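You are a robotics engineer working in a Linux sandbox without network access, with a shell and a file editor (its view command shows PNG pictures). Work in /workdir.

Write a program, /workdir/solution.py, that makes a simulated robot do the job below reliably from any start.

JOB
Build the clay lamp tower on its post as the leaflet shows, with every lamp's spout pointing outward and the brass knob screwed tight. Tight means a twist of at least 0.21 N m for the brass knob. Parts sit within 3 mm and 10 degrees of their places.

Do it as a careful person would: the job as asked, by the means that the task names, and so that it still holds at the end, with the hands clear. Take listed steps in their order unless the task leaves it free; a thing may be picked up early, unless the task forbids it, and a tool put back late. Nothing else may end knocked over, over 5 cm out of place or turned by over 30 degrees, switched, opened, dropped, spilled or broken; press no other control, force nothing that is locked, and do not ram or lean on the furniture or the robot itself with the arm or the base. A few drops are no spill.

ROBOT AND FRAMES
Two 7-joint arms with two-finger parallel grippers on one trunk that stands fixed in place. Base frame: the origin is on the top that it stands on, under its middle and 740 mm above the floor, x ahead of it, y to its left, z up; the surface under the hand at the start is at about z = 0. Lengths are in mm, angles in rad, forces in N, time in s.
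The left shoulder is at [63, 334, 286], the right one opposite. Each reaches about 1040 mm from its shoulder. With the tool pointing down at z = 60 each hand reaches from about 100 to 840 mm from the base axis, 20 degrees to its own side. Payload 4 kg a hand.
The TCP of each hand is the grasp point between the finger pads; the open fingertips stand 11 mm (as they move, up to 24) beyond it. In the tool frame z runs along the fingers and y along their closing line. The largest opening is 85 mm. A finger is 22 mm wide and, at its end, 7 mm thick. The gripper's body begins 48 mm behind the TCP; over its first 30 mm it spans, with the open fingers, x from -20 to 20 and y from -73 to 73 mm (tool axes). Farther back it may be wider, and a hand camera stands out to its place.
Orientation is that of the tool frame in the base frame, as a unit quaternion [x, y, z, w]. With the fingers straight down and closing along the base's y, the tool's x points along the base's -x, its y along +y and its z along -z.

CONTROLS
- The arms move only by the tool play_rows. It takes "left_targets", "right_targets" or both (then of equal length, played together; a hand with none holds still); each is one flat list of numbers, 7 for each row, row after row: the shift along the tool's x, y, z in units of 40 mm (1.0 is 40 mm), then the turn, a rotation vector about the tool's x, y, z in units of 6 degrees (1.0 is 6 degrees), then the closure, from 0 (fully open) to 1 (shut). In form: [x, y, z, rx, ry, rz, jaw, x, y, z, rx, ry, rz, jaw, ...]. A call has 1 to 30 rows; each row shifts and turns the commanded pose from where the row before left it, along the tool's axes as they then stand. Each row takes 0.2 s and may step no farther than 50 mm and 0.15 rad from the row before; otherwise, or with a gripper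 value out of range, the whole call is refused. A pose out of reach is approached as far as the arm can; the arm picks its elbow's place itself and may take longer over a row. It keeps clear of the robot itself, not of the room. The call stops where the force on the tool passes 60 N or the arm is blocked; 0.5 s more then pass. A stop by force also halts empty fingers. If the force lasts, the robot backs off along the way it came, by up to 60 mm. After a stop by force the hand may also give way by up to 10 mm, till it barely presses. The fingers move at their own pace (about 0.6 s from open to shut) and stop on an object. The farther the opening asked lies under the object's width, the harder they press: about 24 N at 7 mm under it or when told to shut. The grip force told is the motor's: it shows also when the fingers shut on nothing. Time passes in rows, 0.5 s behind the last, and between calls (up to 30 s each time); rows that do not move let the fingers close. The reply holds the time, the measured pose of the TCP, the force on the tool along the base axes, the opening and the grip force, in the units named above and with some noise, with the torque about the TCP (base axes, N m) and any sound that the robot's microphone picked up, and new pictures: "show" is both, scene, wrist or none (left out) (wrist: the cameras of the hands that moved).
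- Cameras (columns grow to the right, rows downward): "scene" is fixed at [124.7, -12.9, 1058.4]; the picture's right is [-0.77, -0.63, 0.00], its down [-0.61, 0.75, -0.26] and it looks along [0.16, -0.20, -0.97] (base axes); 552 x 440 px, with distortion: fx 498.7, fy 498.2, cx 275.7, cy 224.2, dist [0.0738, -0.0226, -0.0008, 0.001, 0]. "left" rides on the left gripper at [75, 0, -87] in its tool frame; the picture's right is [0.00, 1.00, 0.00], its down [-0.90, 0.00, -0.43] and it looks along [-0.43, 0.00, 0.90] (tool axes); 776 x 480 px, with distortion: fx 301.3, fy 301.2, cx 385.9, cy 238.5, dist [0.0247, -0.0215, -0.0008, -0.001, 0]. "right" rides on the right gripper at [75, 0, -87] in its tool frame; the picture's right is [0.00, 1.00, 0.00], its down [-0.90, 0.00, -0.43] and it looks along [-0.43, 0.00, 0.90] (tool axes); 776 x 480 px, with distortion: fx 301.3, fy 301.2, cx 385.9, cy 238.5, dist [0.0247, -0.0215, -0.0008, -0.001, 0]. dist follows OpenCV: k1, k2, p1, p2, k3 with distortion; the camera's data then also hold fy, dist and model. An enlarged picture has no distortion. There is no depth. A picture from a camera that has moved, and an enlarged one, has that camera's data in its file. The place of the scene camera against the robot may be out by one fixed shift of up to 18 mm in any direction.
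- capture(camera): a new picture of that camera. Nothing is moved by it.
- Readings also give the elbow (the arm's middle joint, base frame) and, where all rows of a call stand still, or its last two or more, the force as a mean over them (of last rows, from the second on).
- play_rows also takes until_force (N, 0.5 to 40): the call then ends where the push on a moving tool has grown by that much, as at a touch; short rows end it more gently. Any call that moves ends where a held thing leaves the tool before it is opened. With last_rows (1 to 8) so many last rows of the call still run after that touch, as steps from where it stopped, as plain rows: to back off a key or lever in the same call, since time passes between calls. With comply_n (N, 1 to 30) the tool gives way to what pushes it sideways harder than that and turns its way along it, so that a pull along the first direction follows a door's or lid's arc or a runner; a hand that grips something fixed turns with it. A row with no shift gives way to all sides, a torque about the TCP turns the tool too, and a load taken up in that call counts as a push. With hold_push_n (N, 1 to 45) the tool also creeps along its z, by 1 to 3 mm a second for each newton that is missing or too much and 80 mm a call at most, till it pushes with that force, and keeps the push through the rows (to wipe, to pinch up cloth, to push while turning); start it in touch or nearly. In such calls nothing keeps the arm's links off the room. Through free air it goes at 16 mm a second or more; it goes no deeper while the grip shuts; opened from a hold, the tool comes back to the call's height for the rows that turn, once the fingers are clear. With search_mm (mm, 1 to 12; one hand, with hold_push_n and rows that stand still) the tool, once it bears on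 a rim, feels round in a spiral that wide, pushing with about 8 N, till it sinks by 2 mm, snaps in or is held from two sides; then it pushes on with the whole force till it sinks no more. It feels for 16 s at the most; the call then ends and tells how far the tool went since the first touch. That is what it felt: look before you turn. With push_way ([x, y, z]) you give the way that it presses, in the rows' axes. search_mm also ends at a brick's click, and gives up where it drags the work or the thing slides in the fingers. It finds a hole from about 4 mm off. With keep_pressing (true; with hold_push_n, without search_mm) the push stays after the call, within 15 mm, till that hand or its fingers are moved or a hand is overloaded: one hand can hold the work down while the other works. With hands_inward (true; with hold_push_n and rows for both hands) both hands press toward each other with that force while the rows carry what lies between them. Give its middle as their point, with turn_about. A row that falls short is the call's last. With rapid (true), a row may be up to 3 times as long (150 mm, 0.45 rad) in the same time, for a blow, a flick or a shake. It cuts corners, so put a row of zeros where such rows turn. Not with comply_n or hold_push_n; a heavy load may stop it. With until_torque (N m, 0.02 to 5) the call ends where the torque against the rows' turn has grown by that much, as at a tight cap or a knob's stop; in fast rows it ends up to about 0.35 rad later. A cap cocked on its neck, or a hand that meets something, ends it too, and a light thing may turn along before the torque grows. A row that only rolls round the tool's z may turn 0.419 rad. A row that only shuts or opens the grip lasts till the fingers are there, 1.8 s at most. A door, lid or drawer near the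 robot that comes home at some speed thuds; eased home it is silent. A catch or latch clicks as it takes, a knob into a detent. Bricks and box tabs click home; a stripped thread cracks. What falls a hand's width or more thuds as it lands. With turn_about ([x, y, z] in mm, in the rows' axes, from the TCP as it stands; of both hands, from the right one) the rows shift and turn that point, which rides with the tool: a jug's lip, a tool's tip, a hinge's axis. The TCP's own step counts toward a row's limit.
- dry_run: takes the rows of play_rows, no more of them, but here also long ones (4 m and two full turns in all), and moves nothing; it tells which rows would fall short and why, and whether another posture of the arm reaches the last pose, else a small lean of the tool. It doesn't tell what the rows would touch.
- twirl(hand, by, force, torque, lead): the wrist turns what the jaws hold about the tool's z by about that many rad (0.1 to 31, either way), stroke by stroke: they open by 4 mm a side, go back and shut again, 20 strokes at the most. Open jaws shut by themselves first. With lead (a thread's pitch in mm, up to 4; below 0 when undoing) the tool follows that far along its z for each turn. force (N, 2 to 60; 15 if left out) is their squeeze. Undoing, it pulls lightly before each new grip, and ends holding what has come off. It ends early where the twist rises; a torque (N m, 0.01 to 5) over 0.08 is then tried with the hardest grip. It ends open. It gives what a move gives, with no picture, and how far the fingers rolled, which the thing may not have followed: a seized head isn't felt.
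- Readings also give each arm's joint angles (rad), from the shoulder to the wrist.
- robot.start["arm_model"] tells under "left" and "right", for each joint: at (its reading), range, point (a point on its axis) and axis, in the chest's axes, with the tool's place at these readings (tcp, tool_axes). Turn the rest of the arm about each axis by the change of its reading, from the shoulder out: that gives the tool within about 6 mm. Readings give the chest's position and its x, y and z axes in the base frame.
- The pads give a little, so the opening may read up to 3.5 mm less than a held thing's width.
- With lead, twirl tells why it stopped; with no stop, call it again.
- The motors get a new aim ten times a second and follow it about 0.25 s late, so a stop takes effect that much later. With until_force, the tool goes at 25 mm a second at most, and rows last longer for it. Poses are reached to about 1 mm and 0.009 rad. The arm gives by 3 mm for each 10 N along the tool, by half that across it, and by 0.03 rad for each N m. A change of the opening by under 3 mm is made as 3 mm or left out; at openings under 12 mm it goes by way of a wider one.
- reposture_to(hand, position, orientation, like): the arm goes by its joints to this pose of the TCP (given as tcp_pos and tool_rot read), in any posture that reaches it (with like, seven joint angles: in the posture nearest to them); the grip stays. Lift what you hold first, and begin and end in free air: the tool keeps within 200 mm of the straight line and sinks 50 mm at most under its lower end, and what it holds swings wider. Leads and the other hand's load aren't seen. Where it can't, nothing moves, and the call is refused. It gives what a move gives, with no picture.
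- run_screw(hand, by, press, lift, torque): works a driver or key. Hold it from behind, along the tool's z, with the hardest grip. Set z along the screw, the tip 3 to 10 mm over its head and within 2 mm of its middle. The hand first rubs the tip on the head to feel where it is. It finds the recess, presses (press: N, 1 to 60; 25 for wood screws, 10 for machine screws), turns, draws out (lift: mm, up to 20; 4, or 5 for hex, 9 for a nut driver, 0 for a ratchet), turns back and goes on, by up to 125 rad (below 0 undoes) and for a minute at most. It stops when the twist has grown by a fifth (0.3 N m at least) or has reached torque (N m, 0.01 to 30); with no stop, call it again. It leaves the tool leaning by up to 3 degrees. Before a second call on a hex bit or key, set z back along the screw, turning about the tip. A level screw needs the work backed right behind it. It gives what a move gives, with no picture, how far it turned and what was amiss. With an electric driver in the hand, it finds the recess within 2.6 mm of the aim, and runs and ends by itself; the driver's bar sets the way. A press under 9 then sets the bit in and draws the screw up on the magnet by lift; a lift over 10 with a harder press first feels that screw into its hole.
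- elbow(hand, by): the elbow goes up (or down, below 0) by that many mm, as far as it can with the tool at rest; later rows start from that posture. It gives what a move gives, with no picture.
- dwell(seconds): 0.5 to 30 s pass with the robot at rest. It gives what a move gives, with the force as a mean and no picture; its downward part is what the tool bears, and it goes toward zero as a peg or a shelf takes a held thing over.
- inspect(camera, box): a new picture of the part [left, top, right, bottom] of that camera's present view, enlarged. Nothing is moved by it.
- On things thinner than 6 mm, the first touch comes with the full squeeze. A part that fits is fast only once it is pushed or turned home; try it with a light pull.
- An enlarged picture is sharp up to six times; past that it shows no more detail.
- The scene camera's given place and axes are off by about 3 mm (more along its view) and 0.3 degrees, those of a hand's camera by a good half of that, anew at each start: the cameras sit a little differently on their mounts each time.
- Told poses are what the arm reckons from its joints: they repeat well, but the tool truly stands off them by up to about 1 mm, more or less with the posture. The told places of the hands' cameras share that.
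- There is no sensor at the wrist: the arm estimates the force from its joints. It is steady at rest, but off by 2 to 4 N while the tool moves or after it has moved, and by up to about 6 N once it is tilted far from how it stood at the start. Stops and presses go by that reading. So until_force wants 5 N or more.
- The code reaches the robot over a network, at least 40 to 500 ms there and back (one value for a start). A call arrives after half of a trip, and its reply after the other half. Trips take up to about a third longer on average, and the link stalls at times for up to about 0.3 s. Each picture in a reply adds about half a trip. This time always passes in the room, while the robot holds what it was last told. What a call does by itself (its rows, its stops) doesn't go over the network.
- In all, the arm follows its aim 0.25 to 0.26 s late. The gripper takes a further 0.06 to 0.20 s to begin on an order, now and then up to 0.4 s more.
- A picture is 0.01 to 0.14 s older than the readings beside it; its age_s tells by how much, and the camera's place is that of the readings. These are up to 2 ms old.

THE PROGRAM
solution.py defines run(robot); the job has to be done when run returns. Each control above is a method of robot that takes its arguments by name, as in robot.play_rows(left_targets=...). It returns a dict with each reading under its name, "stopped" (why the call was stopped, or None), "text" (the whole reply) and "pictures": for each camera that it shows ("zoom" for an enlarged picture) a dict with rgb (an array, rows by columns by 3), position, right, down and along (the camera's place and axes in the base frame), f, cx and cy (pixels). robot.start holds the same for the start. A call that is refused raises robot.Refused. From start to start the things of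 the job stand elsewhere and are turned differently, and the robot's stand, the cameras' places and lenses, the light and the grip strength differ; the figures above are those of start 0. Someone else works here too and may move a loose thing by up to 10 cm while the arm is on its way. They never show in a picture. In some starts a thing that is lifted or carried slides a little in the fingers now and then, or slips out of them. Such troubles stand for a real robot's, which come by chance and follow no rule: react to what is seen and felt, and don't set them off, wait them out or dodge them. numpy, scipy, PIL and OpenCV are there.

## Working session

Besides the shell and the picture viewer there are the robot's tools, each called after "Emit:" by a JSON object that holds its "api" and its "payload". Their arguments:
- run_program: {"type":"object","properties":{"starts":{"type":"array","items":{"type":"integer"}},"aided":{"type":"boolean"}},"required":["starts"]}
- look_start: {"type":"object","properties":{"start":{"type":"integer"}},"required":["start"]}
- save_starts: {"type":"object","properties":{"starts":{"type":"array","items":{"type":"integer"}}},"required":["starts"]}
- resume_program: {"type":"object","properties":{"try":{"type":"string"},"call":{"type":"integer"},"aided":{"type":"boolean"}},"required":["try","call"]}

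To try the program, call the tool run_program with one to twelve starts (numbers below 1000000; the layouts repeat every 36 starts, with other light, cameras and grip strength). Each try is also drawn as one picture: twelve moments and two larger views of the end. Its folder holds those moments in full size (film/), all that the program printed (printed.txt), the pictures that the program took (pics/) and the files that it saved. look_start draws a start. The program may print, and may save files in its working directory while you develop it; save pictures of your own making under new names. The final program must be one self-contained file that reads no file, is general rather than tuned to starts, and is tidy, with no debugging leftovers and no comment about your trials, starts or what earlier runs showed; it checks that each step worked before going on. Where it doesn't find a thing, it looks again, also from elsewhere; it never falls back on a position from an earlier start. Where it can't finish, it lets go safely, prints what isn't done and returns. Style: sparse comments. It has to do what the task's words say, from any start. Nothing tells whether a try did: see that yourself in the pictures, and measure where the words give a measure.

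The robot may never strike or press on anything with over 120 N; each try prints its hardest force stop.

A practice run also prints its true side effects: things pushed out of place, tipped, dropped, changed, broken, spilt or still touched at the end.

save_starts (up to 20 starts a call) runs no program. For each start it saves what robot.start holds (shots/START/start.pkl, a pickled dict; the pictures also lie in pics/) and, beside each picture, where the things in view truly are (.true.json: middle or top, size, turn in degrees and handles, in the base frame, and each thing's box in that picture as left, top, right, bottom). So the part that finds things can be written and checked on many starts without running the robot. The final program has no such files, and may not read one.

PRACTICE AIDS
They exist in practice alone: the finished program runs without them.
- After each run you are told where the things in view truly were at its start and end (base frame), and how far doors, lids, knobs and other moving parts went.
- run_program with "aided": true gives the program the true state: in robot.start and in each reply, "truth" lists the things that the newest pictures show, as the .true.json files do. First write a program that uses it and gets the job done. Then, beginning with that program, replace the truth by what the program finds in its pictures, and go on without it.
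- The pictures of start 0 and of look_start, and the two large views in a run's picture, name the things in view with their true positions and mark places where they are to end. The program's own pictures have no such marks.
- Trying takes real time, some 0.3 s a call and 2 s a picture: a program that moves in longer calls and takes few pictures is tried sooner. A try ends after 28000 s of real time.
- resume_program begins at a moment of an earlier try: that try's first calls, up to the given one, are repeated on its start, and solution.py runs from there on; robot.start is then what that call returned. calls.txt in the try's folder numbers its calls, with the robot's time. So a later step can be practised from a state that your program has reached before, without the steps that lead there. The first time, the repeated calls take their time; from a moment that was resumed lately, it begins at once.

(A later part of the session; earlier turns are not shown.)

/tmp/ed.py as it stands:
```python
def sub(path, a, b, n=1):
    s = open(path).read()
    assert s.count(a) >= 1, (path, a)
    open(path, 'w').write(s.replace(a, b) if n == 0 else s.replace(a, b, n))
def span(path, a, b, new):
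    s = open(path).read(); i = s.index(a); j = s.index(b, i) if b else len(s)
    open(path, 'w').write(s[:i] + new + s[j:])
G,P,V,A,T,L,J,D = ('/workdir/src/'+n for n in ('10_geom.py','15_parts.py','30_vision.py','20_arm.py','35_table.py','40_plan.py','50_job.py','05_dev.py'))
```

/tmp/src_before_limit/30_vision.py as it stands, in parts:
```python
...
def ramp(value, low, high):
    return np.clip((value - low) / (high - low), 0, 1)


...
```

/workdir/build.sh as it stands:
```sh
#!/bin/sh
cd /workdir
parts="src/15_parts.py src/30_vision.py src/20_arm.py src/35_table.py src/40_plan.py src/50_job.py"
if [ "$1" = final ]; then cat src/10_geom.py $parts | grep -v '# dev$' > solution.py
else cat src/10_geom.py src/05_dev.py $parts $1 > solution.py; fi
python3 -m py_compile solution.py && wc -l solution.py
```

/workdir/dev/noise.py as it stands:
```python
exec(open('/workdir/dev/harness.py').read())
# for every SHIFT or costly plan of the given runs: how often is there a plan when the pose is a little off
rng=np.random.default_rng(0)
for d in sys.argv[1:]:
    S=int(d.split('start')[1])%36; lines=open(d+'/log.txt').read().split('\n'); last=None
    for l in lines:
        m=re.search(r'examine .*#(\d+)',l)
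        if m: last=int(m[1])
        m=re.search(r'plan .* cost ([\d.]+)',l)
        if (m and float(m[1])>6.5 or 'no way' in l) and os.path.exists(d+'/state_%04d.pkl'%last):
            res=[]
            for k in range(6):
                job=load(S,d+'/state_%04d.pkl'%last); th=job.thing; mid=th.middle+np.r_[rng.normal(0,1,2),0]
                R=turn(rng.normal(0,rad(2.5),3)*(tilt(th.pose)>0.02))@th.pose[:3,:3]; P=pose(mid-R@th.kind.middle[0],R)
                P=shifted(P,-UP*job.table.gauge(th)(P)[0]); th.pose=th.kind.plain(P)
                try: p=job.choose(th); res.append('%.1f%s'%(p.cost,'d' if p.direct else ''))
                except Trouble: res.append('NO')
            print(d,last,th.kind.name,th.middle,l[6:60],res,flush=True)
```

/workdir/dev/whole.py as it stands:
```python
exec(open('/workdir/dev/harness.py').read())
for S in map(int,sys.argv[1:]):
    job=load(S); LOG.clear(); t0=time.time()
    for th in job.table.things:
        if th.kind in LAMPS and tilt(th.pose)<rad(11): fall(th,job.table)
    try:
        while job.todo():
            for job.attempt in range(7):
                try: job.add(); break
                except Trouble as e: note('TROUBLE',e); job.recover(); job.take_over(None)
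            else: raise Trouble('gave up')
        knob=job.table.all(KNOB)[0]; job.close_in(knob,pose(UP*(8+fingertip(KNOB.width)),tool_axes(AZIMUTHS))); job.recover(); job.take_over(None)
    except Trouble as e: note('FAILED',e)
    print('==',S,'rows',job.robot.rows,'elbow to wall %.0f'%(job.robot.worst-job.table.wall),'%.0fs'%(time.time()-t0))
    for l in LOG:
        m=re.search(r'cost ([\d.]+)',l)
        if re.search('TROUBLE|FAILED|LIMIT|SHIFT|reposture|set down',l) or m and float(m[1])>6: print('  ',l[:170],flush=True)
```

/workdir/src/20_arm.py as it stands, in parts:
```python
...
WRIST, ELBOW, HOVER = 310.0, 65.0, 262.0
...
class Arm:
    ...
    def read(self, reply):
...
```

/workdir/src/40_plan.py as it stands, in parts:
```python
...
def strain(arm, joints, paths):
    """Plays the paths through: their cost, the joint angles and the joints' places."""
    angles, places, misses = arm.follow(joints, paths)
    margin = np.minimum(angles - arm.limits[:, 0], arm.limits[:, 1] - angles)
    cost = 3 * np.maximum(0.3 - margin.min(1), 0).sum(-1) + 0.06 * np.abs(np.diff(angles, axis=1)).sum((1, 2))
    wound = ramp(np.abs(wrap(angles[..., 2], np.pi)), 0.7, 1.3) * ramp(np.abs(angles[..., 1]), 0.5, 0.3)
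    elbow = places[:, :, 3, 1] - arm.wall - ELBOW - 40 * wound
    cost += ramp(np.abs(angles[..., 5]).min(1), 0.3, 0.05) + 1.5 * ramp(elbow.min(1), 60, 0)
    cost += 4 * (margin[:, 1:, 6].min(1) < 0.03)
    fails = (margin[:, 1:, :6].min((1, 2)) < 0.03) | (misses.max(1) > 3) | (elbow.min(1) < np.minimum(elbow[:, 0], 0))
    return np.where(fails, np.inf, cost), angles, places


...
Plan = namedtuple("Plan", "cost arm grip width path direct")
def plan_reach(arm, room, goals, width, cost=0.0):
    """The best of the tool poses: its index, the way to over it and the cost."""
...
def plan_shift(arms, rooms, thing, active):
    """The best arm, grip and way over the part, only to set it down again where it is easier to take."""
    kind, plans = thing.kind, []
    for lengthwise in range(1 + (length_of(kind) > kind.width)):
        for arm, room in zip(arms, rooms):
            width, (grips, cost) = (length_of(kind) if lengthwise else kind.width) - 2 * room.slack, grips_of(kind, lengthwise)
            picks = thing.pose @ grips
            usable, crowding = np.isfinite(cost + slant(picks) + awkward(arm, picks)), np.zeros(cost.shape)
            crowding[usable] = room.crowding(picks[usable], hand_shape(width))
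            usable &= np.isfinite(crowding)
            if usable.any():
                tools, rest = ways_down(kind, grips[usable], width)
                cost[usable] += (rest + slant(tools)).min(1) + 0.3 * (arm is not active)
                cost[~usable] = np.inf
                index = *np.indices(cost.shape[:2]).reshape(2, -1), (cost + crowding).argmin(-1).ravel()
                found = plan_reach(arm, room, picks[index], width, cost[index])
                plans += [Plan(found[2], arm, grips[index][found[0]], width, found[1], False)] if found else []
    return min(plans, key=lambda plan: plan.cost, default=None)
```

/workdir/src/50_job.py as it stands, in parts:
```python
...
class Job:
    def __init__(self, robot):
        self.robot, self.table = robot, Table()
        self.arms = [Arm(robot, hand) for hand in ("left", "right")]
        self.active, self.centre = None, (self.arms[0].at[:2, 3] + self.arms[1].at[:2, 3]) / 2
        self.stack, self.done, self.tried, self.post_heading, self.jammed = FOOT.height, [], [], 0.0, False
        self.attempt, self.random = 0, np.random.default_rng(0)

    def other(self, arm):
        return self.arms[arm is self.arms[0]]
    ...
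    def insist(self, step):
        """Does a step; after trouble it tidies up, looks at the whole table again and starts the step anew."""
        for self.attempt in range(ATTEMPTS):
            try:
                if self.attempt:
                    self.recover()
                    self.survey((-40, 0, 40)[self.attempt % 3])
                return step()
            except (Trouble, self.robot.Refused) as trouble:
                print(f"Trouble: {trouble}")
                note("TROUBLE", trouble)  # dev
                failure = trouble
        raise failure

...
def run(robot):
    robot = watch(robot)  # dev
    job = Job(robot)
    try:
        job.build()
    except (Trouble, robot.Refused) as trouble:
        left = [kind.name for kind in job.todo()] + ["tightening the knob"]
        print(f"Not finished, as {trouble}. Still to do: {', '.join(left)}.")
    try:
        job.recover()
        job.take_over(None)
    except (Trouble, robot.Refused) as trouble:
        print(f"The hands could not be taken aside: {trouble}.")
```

```bash
cd /workdir; cat > /tmp/e.py <<'E'
exec(open('/tmp/ed.py').read())
span(L,'''                cost[~usable] = np.inf
''','''    return min(plans''','''                overall = np.where(usable, cost + crowding, np.inf)
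                cost += 3 * (overall > overall.min(-1, keepdims=True))
                found = plan_reach(arm, room, picks[usable], width, cost[usable])
                plans += [Plan(found[2], arm, grips[usable][found[0]], width, found[1], False)] if found else []
''')
sub(L,'''    elbow = places[:, :, 3, 1] - arm.wall - ELBOW - 40 * wound
    cost += ramp(np.abs(angles[..., 5]).min(1), 0.3, 0.05) + 1.5 * ramp(elbow.min(1), 60, 0)
    cost += 4 * (margin[:, 1:, 6].min(1) < 0.03)
''','''    at_stop = margin[:, 1:, 6].min(1) < 0.03
    elbow = places[:, :, 3, 1] - arm.wall - ELBOW - 40 * wound
    elbow[at_stop, 1:] -= 70
    cost += ramp(np.abs(angles[..., 5]).min(1), 0.3, 0.05) + 1.5 * ramp(elbow.min(1), 60, 0) + 4 * at_stop
''')
sub('/workdir/dev/noise.py',"th=job.thing; mid","job.active=min(job.arms,key=lambda a:np.linalg.norm(a.at[:3,3]-job.thing.middle)); th=job.thing; mid")
E
python3 /tmp/e.py; ./build.sh; export OMP_NUM_THREADS=1; (timeout 570 python3 dev/noise.py runs/028_start80 runs/029_start80 runs/021_start44 runs/028_start100 runs/028_start92 > /tmp/c1.txt 2>&1 &) ; timeout 570 python3 dev/whole.py 5 8 15 22 24 28 31 2 4 > /tmp/c2.txt 2>&1; sleep 3; cat /tmp/c1.txt /tmp/c2.txt | cut -c1-200
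```

```text
1782 solution.py
runs/028_start80 197 red lamp [135.5 319.8  20.2] TROUBLE there is no way to take the red lamp ['14.5', '14.4', '13.9', '14.0', '13.9', '14.5']
Traceback (most recent call last):
  File "/workdir/dev/noise.py", line 10, in <module>
    if (m and float(m[1])>6.5 or 'no way' in l) and os.path.exists(d+'/state_%04d.pkl'%last):
                                                                     ~~~~~~~~~~~~~~~~~^~~~~
TypeError: %d format: a real number is required, not NoneType
== 5 rows 3135 elbow to wall 85 31s
   plan red lamp left cost 2.7 SHIFT w48 tilt 0 lean 48 az -15 z 30 | world slant 48 toward 180
      set down at [348. 490.  12.] tilt 0
   plan red lamp right cost 6.7 direct tilt 0 lean -18 az 45 z 30 | world slant 18 toward -145
   plan brass knob right cost 13.3 SHIFT w42 tilt 92 lean 151 az 91 z 21 | world slant 30 toward 89
      set down at [364.8 -56.8  26.8] tilt 90
   plan brass knob right cost 2.0 SHIFT w30 tilt 90 lean 63 az 0 z 21 | world slant 27 toward 135
      set down at [346.2 -38.2  15.4] tilt 15
== 8 rows 3389 elbow to wall 142 35s
   plan short bead left cost 1.5 SHIFT w40 tilt 90 lean 63 az 0 z 21 | world slant 27 toward -86
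      set down at [362. 206.  12.] tilt 0
   plan red lamp left cost 16.9 SHIFT w56 tilt 55 lean 105 az 90 z 20 | world slant 50 toward -174
      set down at [352.2 244.1  18. ] tilt 42
   plan red lamp left cost 3.5 SHIFT w56 tilt 50 lean 48 az 75 z 32 | world slant 11 toward -115
      set down at [350. 236.  12.] tilt 0
   plan brass knob right cost 10.7 SHIFT w30 tilt 91 lean 105 az 15 z 3 | world slant 21 toward 127
      set down at [ 375.  -224.2   20.7] tilt 42
   plan brass knob right cost 1.9 SHIFT w30 tilt 90 lean 63 az 0 z 21 | world slant 27 toward 120
      set down at [ 368. -212.   12.] tilt 0
== 15 rows 3249 elbow to wall 122 34s
      reposture right [ 1.2  0.2  0.3  1.8  2.8 -1.  -2. ] [257.8  66.6 262. ] [ 395.1 -388.6  325. ] [inf]
   plan red lamp right cost 1.6 SHIFT w48 tilt 0 lean 35 az -30 z 32 | world slant 35 toward 130
      set down at [350. 352.  12.] tilt 0
   plan red lamp left cost 2.6 SHIFT w48 tilt 0 lean 35 az 15 z 29 | world slant 35 toward -136
      set down at [350. 352.  12.] tilt 0
   plan brass knob left cost 11.1 SHIFT w30 tilt 89 lean 125 az 0 z 5 | world slant 36 toward -98
      set down at [ 359.8 -111.    25.3] tilt 69
   plan brass knob left cost 2.1 SHIFT w30 tilt 90 lean 63 az 0 z 21 | world slant 27 toward -120
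      set down at [ 350. -128.   12.] tilt 0
== 22 rows 2891 elbow to wall 128 26s
   plan short bead left cost 1.1 SHIFT w40 tilt 32 lean 35 az 15 z 30 | world slant 9 toward -77
      set down at [ 390. -120.   12.] tilt 0
   plan red lamp left cost 4.5 SHIFT w56 tilt 53 lean 71 az 75 z 27 | world slant 18 toward 179
      set down at [466.8 572.9   2.3] tilt 15
   plan brass knob right cost 2.0 SHIFT w30 tilt 84 lean 63 az 0 z 21 | world slant 21 toward 114
      set down at [ 390. -130.   12.] tilt 0
== 24 rows 3208 elbow to wall 75 29s
   plan red lamp left cost 3.1 SHIFT w48 tilt 0 lean 48 az 30 z 33 | world slant 48 toward -135
      set down at [348. 490.  12.] tilt 0
      reposture left [ 2.7 -0.3  3.1  2.  -0.3  1.6  2.8] [236.5 290.  262. ] [220. 680. 325.] [inf]
   plan red lamp left cost 1.6 SHIFT w48 tilt 0 lean -18 az -165 z 30 | world slant 18 toward 4
      set down at [400. 172.   0.] tilt 0
   plan brass knob right cost 10.3 SHIFT w30 tilt 89 lean 90 az -15 z 11 | world slant 15 toward -66
      set down at [337.8 -23.   20.7] tilt 42
   plan brass knob right cost 1.8 SHIFT w30 tilt 90 lean 63 az 0 z 21 | world slant 27 toward -30
      set down at [366. 454.  12.] tilt 0
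== 28 rows 3609 elbow to wall 73 35s
   plan red lamp left cost 3.2 SHIFT w48 tilt 0 lean 48 az 45 z 33 | world slant 48 toward -120
      set down at [350. 488.  12.] tilt 0
   plan red lamp left cost 2.3 SHIFT w48 tilt 0 lean -18 az -135 z 30 | world slant 18 toward 35
      set down at [362.  18.  12.] tilt 0
   plan red lamp left cost 2.5 SHIFT w48 tilt 0 lean 48 az 15 z 26 | world slant 48 toward 175
      set down at [350. 488.  12.] tilt 0
   plan red lamp left cost 1.0 SHIFT w48 tilt 0 lean 0 az -165 z 30 | world slant 0 toward -45
      set down at [522. -76.   0.] tilt 0
   plan brass knob right cost 7.5 SHIFT w30 tilt 113 lean 71 az 0 z 16 | world slant 42 toward -12
      set down at [338.1 -22.8  19.6] tilt 36
   plan brass knob right cost 1.7 SHIFT w30 tilt 90 lean 63 az 0 z 21 | world slant 27 toward -15
      set down at [364. 458.  12.] tilt 0
== 31 rows 2819 elbow to wall 137 25s
   plan red lamp left cost 6.5 direct tilt 0 lean 18 az 135 z 34 | world slant 18 toward -55
   plan brass knob right cost 5.5 SHIFT w30 tilt 90 lean 90 az 0 z 11 | world slant 0 toward 177
      set down at [ 373.9 -133.9   20.7] tilt 42
   plan brass knob right cost 1.9 SHIFT w30 tilt 90 lean 63 az 0 z 21 | world slant 27 toward 135
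      set down at [ 364. -124.   12.] tilt 0
== 2 rows 2324 elbow to wall 190 20s
== 4 rows 2728 elbow to wall 179 24s
   plan brass knob right cost 5.8 SHIFT w30 tilt 125 lean 105 az 0 z 4 | world slant 20 toward -176
      set down at [377.8  51.   20.7] tilt 42
   plan brass knob right cost 1.8 SHIFT w30 tilt 90 lean 63 az 0 z 21 | world slant 27 toward -30
      set down at [390.  44.  12.] tilt 0
```

```bash
cd /workdir; for s in 94 103; do echo == $s; grep -v "look \|unwind\|  ->\|still there\|whole tower" runs/028_start$s/log.txt | awk '/examine brass knob/{p=1} p' | cut -c1-180 | head -22; done; echo == 87; grep -B8 -A6 "TROUBLE" runs/028_start87/log.txt | grep -v "look \|unwind\|  ->" | cut -c1-180
```

```text
== 94
  830    examine brass knob m0.40 n94 err [-0.6  0.9  0.3] tilt 86/86 dyaw 0.0 #673
  830 plan brass knob right cost 2.0 SHIFT w30 tilt 86 lean 63 az 0 z 21 | world slant 23 toward 113
  840    confirm d[-0.5  0.4  0.2] r[-0.  0. -0.] brass knob m0.58 n46 err [-0.1  0.5  0.3] tilt 86/86 dyaw 0.0 #679
  844    confirm d[-0.5  0.2  0.3] r[-0.   0.  -0.1] brass knob m1.31 n36 err [-0.2  0.5  0.3] tilt 86/86 dyaw 0.0 #682
  846    gripped 28.8 18.0 [ 0.7 -0.3  0.5] [-0.4  0.2  0.6]
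  850    follow 0.65 n900 d[-0.1 -0.1 -0.2] r[ 0.4 -0.5  0.1] err [ 0.   0.6 -0.2] tilt 87/87 dyaw 0.0 #686
  855    set down at [ 390.2 -129.9   12.1] tilt 1
  855    follow 0.53 n900 d[-1.2  0.4 -0.3] r[-0.1 -0.4 -0.5] err [-0.7  0.6  0.2] tilt 1/1 dyaw 0.0 #689
  860    over the mouth [-0.   0.1 14.3] [-0.  -0.1 -0. ] [ 2.9 -1.8 -0.1]
  863    lowered [-0.1  0.  -0.5] [0.2 0.4 0.1] [ 2.7 -2.1  1.8] 28.8
  878    examine brass knob m0.55 n71 err [-0.3  0.4 -0. ] tilt 0/0 dyaw 0.0 #707
  878 plan brass knob right cost 1.3 direct tilt 0 lean 0 az -75 z 28 | world slant 0 toward 58
  886    confirm d[ 0.4 -0.1  0. ] r[0. 0. 0.] brass knob m0.76 n38 err [-0.2  0.8 -0. ] tilt 0/0 dyaw 0.0 #712
  890    confirm d[-0. -0.  0.] r[ 0.  0. -0.] brass knob m0.36 n42 err [-0.3  0.4 -0. ] tilt 0/0 dyaw 0.0 #715
  891    gripped 30.1 20.4 [0.5 0.3 0.4] [-0.2  0.1  0. ]
  893    stopped: the held thing left the tool; the commanded pose is now the  [ 391.3 -130.8   65.2] [-0.9 -1.1 -1.8] 21.2
  893 TROUBLE the brass knob slipped from the fingers
  932 survey: 15 things; offsets [-2.   1.4  2.3] [-0.1  1.2  1. ] real 1321
  940    examine brass knob m0.54 n71 err [-0.4  1.3 -0. ] tilt 0/0 dyaw 0.0 #764
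  940 plan brass knob right cost 1.3 direct tilt 0 lean 0 az 30 z 28 | world slant 0 toward 27
  946    confirm d[0.  0.2 0. ] r[ 0. -0.  0.] brass knob m0.71 n36 err [-0.2  1.1 -0. ] tilt 0/0 dyaw 0.0 #769
  951    confirm d[ 0.3 -0.   0.1] r[-0.  0.  0.] brass knob m3.00 n42 err [-55.1  78.5  -0.1] tilt 0/0 dyaw 0.0 #772
== 103
  758    examine brass knob m0.37 n96 err [ 2.4  1.1 -0.3] tilt 90/90 dyaw 0.0 #600
  758    no reach left 384 2 2 [-0.8  0.1  0.1  1.7 -0.   1.4  0.9]
  758 plan brass knob right cost 4.8 SHIFT w30 tilt 90 lean 90 az 0 z 11 | world slant 0 toward 176
  768    confirm d[0.5 0.2 0. ] r[ 0.   0.  -0.3] brass knob m0.34 n42 err [ 1.9  1.3 -0.3] tilt 90/90 dyaw 0.0 #606
  772    confirm d[0.6 0.  0. ] r[-0.   0.   0.1] brass knob m0.32 n46 err [ 1.8  1.2 -0.3] tilt 90/90 dyaw 0.0 #609
  774    gripped 28.7 26.4 [0.4 0.3 0.4] [1.2 0.5 0.2]
  778    follow 0.81 n900 d[-1.5  0.8 -0.4] r[ 0.2 -0.3  3.1] err [ 2.   1.4 -0.7] tilt 90/90 dyaw 0.0 #613
  782    set down at [ 372.4 -134.3   19.3] tilt 34
  782    follow 0.67 n900 d[1.2 0.6 1.4] r[-0.6 -0.2  1.5] err [ 1.2  1.7 -1.1] tilt 34/34 dyaw 0.0 #616
  788    over the mouth [ 0.1 -0.7 13.6] [-0.   0.4  0.2] [ 1.3  3.  -1.9]
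  791    lowered [ 0.1  0.4 -0.4] [-0.1 -0.1 -0.3] [ 1.2  2.8 -2.7] 28.7
  806    examine brass knob m0.63 n69 err [ 2.1  1.1 -0. ] tilt 0/0 dyaw 0.0 #634
  806 plan brass knob right cost 1.3 direct tilt 0 lean 0 az -75 z 28 | world slant 0 toward 65
  814    confirm d[-0.2 -0.6  0. ] r[ 0. -0.  0.] brass knob m0.76 n38 err [ 1.5  1.2 -0. ] tilt 0/0 dyaw 0.0 #639
  818    confirm d[-0.9 -1.   0. ] r[-0.  0. -0.] brass knob m0.39 n43 err [ 0.8  0.7 -0. ] tilt 0/0 dyaw 0.0 #642
  820    gripped 29.6 32.2 [ 0.  -0.2 -0.4] [0.8 1.4 2. ]
  821    stopped: the held thing left the tool; the commanded pose is now the  [ 375.2 -136.    64.2] [1.3 0.9 1.2] 21.5
  821 TROUBLE the brass knob slipped from the fingers
  863 survey: 15 things; offsets [-0.  -1.1  2.7] [-1.   1.1  3.1] real 1236
  870    examine brass knob m0.58 n72 err [ 2.4  0.8 -0. ] tilt 0/0 dyaw 0.0 #690
  870 plan brass knob right cost 1.4 direct tilt 0 lean 0 az 45 z 28 | world slant 0 toward 38
  878    confirm d[-0.6 -0.4  0. ] r[0. 0. 0.] brass knob m0.66 n38 err [ 1.7  0.7 -0. ] tilt 0/0 dyaw 0.0 #695
== 87
  620    examine narrow tier m0.34 n239 err [-0.4 -1.  -0. ] tilt 0/0 dyaw -0.3 #449
  620 plan narrow tier right cost 0.8 direct tilt 0 lean 0 az 0 z 39 | world slant 0 toward 16
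  628    confirm d[-0.6 -0.4  0. ] r[ 0. -0. -0.] narrow tier m0.28 n95 err [-1.  -0.8 -0. ] tilt 0/0 dyaw -0.3 #454
  632    confirm d[-0.7 -0.4  0.1] r[-0.  0.  0.] narrow tier m0.28 n76 err [-1.2 -0.8 -0.1] tilt 0/0 dyaw -0.4 #457
  634    gripped 36.9 26.7 [ 0.2  0.6 -0.6] [-2.3  0.8  1.7]
  637    stopped: the held thing left the tool; the commanded pose is now the  [ 384.8 -207.   151.3] [-1.3  2.1  0.6] 27.7
  637 TROUBLE the narrow tier slipped from the fingers
  681    whole tower [-0.   0.7 -0.4] 0.9162137968272538
  681    still there? red lamp m0.67 n169 d[-1.1 -0.2 -1.6] r[-1.1  0.4 -0. ]
```

```bash
cd /workdir; grep -A1 "left the tool" runs/0{15,16,18,19,21,28}_*/log.txt | grep -v "^--" | sed 's/stopped: the held thing left the tool; the commanded pose is now the//' | cut -c1-140; grep -h "TROUBLE" runs/0{19,21,28}_*/log.txt | cut -c7- | sort | uniq -c | sort -rn
```

```text
runs/015_start4/log.txt:  154      [439.1  89.7  66.4] [-0.2 -0.5  1.6] 27.5
runs/015_start4/log.txt-  154 TROUBLE the right arm did not get where it was sent
runs/019_start16/log.txt:  568      [ 457.6 -528.9  175.2] [-0.9 -0.1 -1.2] 27.7
runs/019_start16/log.txt-  568 TROUBLE the narrow tier slipped from the fingers
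runs/019_start2/log.txt:  155      [483.   91.3 173.1] [0.4 2.  0.8] 26.8
runs/019_start2/log.txt-  155 TROUBLE the wide tier slipped from the fingers
runs/019_start34/log.txt:  159      [ 387.4 -248.1  262.3] [ 0.2 -1.3  0.1] 25.9
runs/019_start34/log.txt-  159 TROUBLE the wide tier slipped from the fingers
runs/028_start103/log.txt:  821      [ 375.2 -136.    64.2] [1.3 0.9 1.2] 21.5
runs/028_start103/log.txt-  821 TROUBLE the brass knob slipped from the fingers
runs/028_start87/log.txt:  637      [ 384.8 -207.   151.3] [-1.3  2.1  0.6] 27.7
runs/028_start87/log.txt-  637 TROUBLE the narrow tier slipped from the fingers
runs/028_start94/log.txt:  893      [ 391.3 -130.8   65.2] [-0.9 -1.1 -1.8] 21.2
runs/028_start94/log.txt-  893 TROUBLE the brass knob slipped from the fingers
      7 TROUBLE the red lamp would not go into its place
      7 TROUBLE the red lamp is not where it was
      6 TROUBLE the red lamp has been moved
      6 TROUBLE no wide tier was found
      6 TROUBLE no red lamp was found
      4 TROUBLE the brass knob has been moved
      3 TROUBLE no brass knob was found
      2 TROUBLE the yellow lamp has been moved
      2 TROUBLE the wide tier slipped from the fingers
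      2 TROUBLE the narrow tier slipped from the fingers
      2 TROUBLE the brass knob slipped from the fingers
      1 TROUBLE there is no way to take the red lamp
      1 TROUBLE the right arm did not get where it was sent
      1 TROUBLE the fingers missed the yellow lamp
```

```bash
cd /workdir; cat > /tmp/e.py <<'E'
exec(open('/tmp/ed.py').read())
sub(J,'''        self.attempt, self.random = 0, np.random.default_rng(0)
''','''        self.attempt, self.random = 0, np.random.default_rng(0)
        self.setbacks = Trouble, robot.Refused, ValueError, cv2.error
''')
sub(J,'except (Trouble, self.robot.Refused) as trouble:','except self.setbacks as trouble:')
sub(J,'except (Trouble, robot.Refused) as trouble:','except job.setbacks as trouble:',0)
E
python3 /tmp/e.py; ./build.sh; cat > dev/sumup.py <<'E'
import sys,re,glob
for f in sorted(glob.glob(sys.argv[1]+'*/log.txt')):
    t=open(f).read(); rolled=sum(float(l.split()[-1]) for l in t.split('\n') if ' twirl ' in l)
    print(f.split('/')[1],'done',t.count('DONE'),'shifts',t.count('SHIFT'),'searched',t.count('searched'),'rolled %.1f'%rolled,'elbow',[re.search(r'(\w+) off (\[.*?\]) wall (\S+)',l).groups() for l in t.split('\n') if 'elbow' in l and 'wall inf' not in l],'|',[l[15:] for l in t.split('\n') if 'TROUBLE' in l],'repost',t.count('reposture'))
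E
python3 dev/sumup.py runs/028 | cut -c1-200
```

```text
1783 solution.py
028_start100 done 13 shifts 3 searched 0 rolled 37.7 elbow [] | [] repost 1
028_start103 done 13 shifts 1 searched 0 rolled 38.1 elbow [] | ['he brass knob slipped from the fingers'] repost 0
028_start28 done 13 shifts 3 searched 1 rolled 37.8 elbow [] | ['he yellow lamp has been moved'] repost 0
028_start51 done 13 shifts 2 searched 0 rolled 37.8 elbow [] | [] repost 0
028_start77 done 13 shifts 4 searched 0 rolled 37.6 elbow [] | ['he yellow lamp has been moved'] repost 0
028_start80 done 5 shifts 1 searched 0 rolled 0.0 elbow [] | ['here is no way to take the red lamp', 'he red lamp is not where it was', 'he red lamp is not where it was', 'he red lamp is not where it 
028_start82 done 13 shifts 0 searched 0 rolled 37.8 elbow [('right', '[-28.3  22.8  -7.7]', '574')] | ['he red lamp has been moved'] repost 0
028_start83 done 13 shifts 1 searched 0 rolled 38.0 elbow [] | [] repost 0
028_start87 done 13 shifts 3 searched 1 rolled 37.9 elbow [] | ['he narrow tier slipped from the fingers'] repost 0
028_start92 done 13 shifts 2 searched 0 rolled 38.8 elbow [('right', '[ 47.4 101.5  -2.1]', '525')] | ['he red lamp has been moved'] repost 0
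028_start94 done 13 shifts 3 searched 0 rolled 37.4 elbow [] | ['he brass knob slipped from the fingers', 'he brass knob has been moved'] repost 0
028_start96 done 13 shifts 3 searched 0 rolled 37.7 elbow [] | [] repost 0
```

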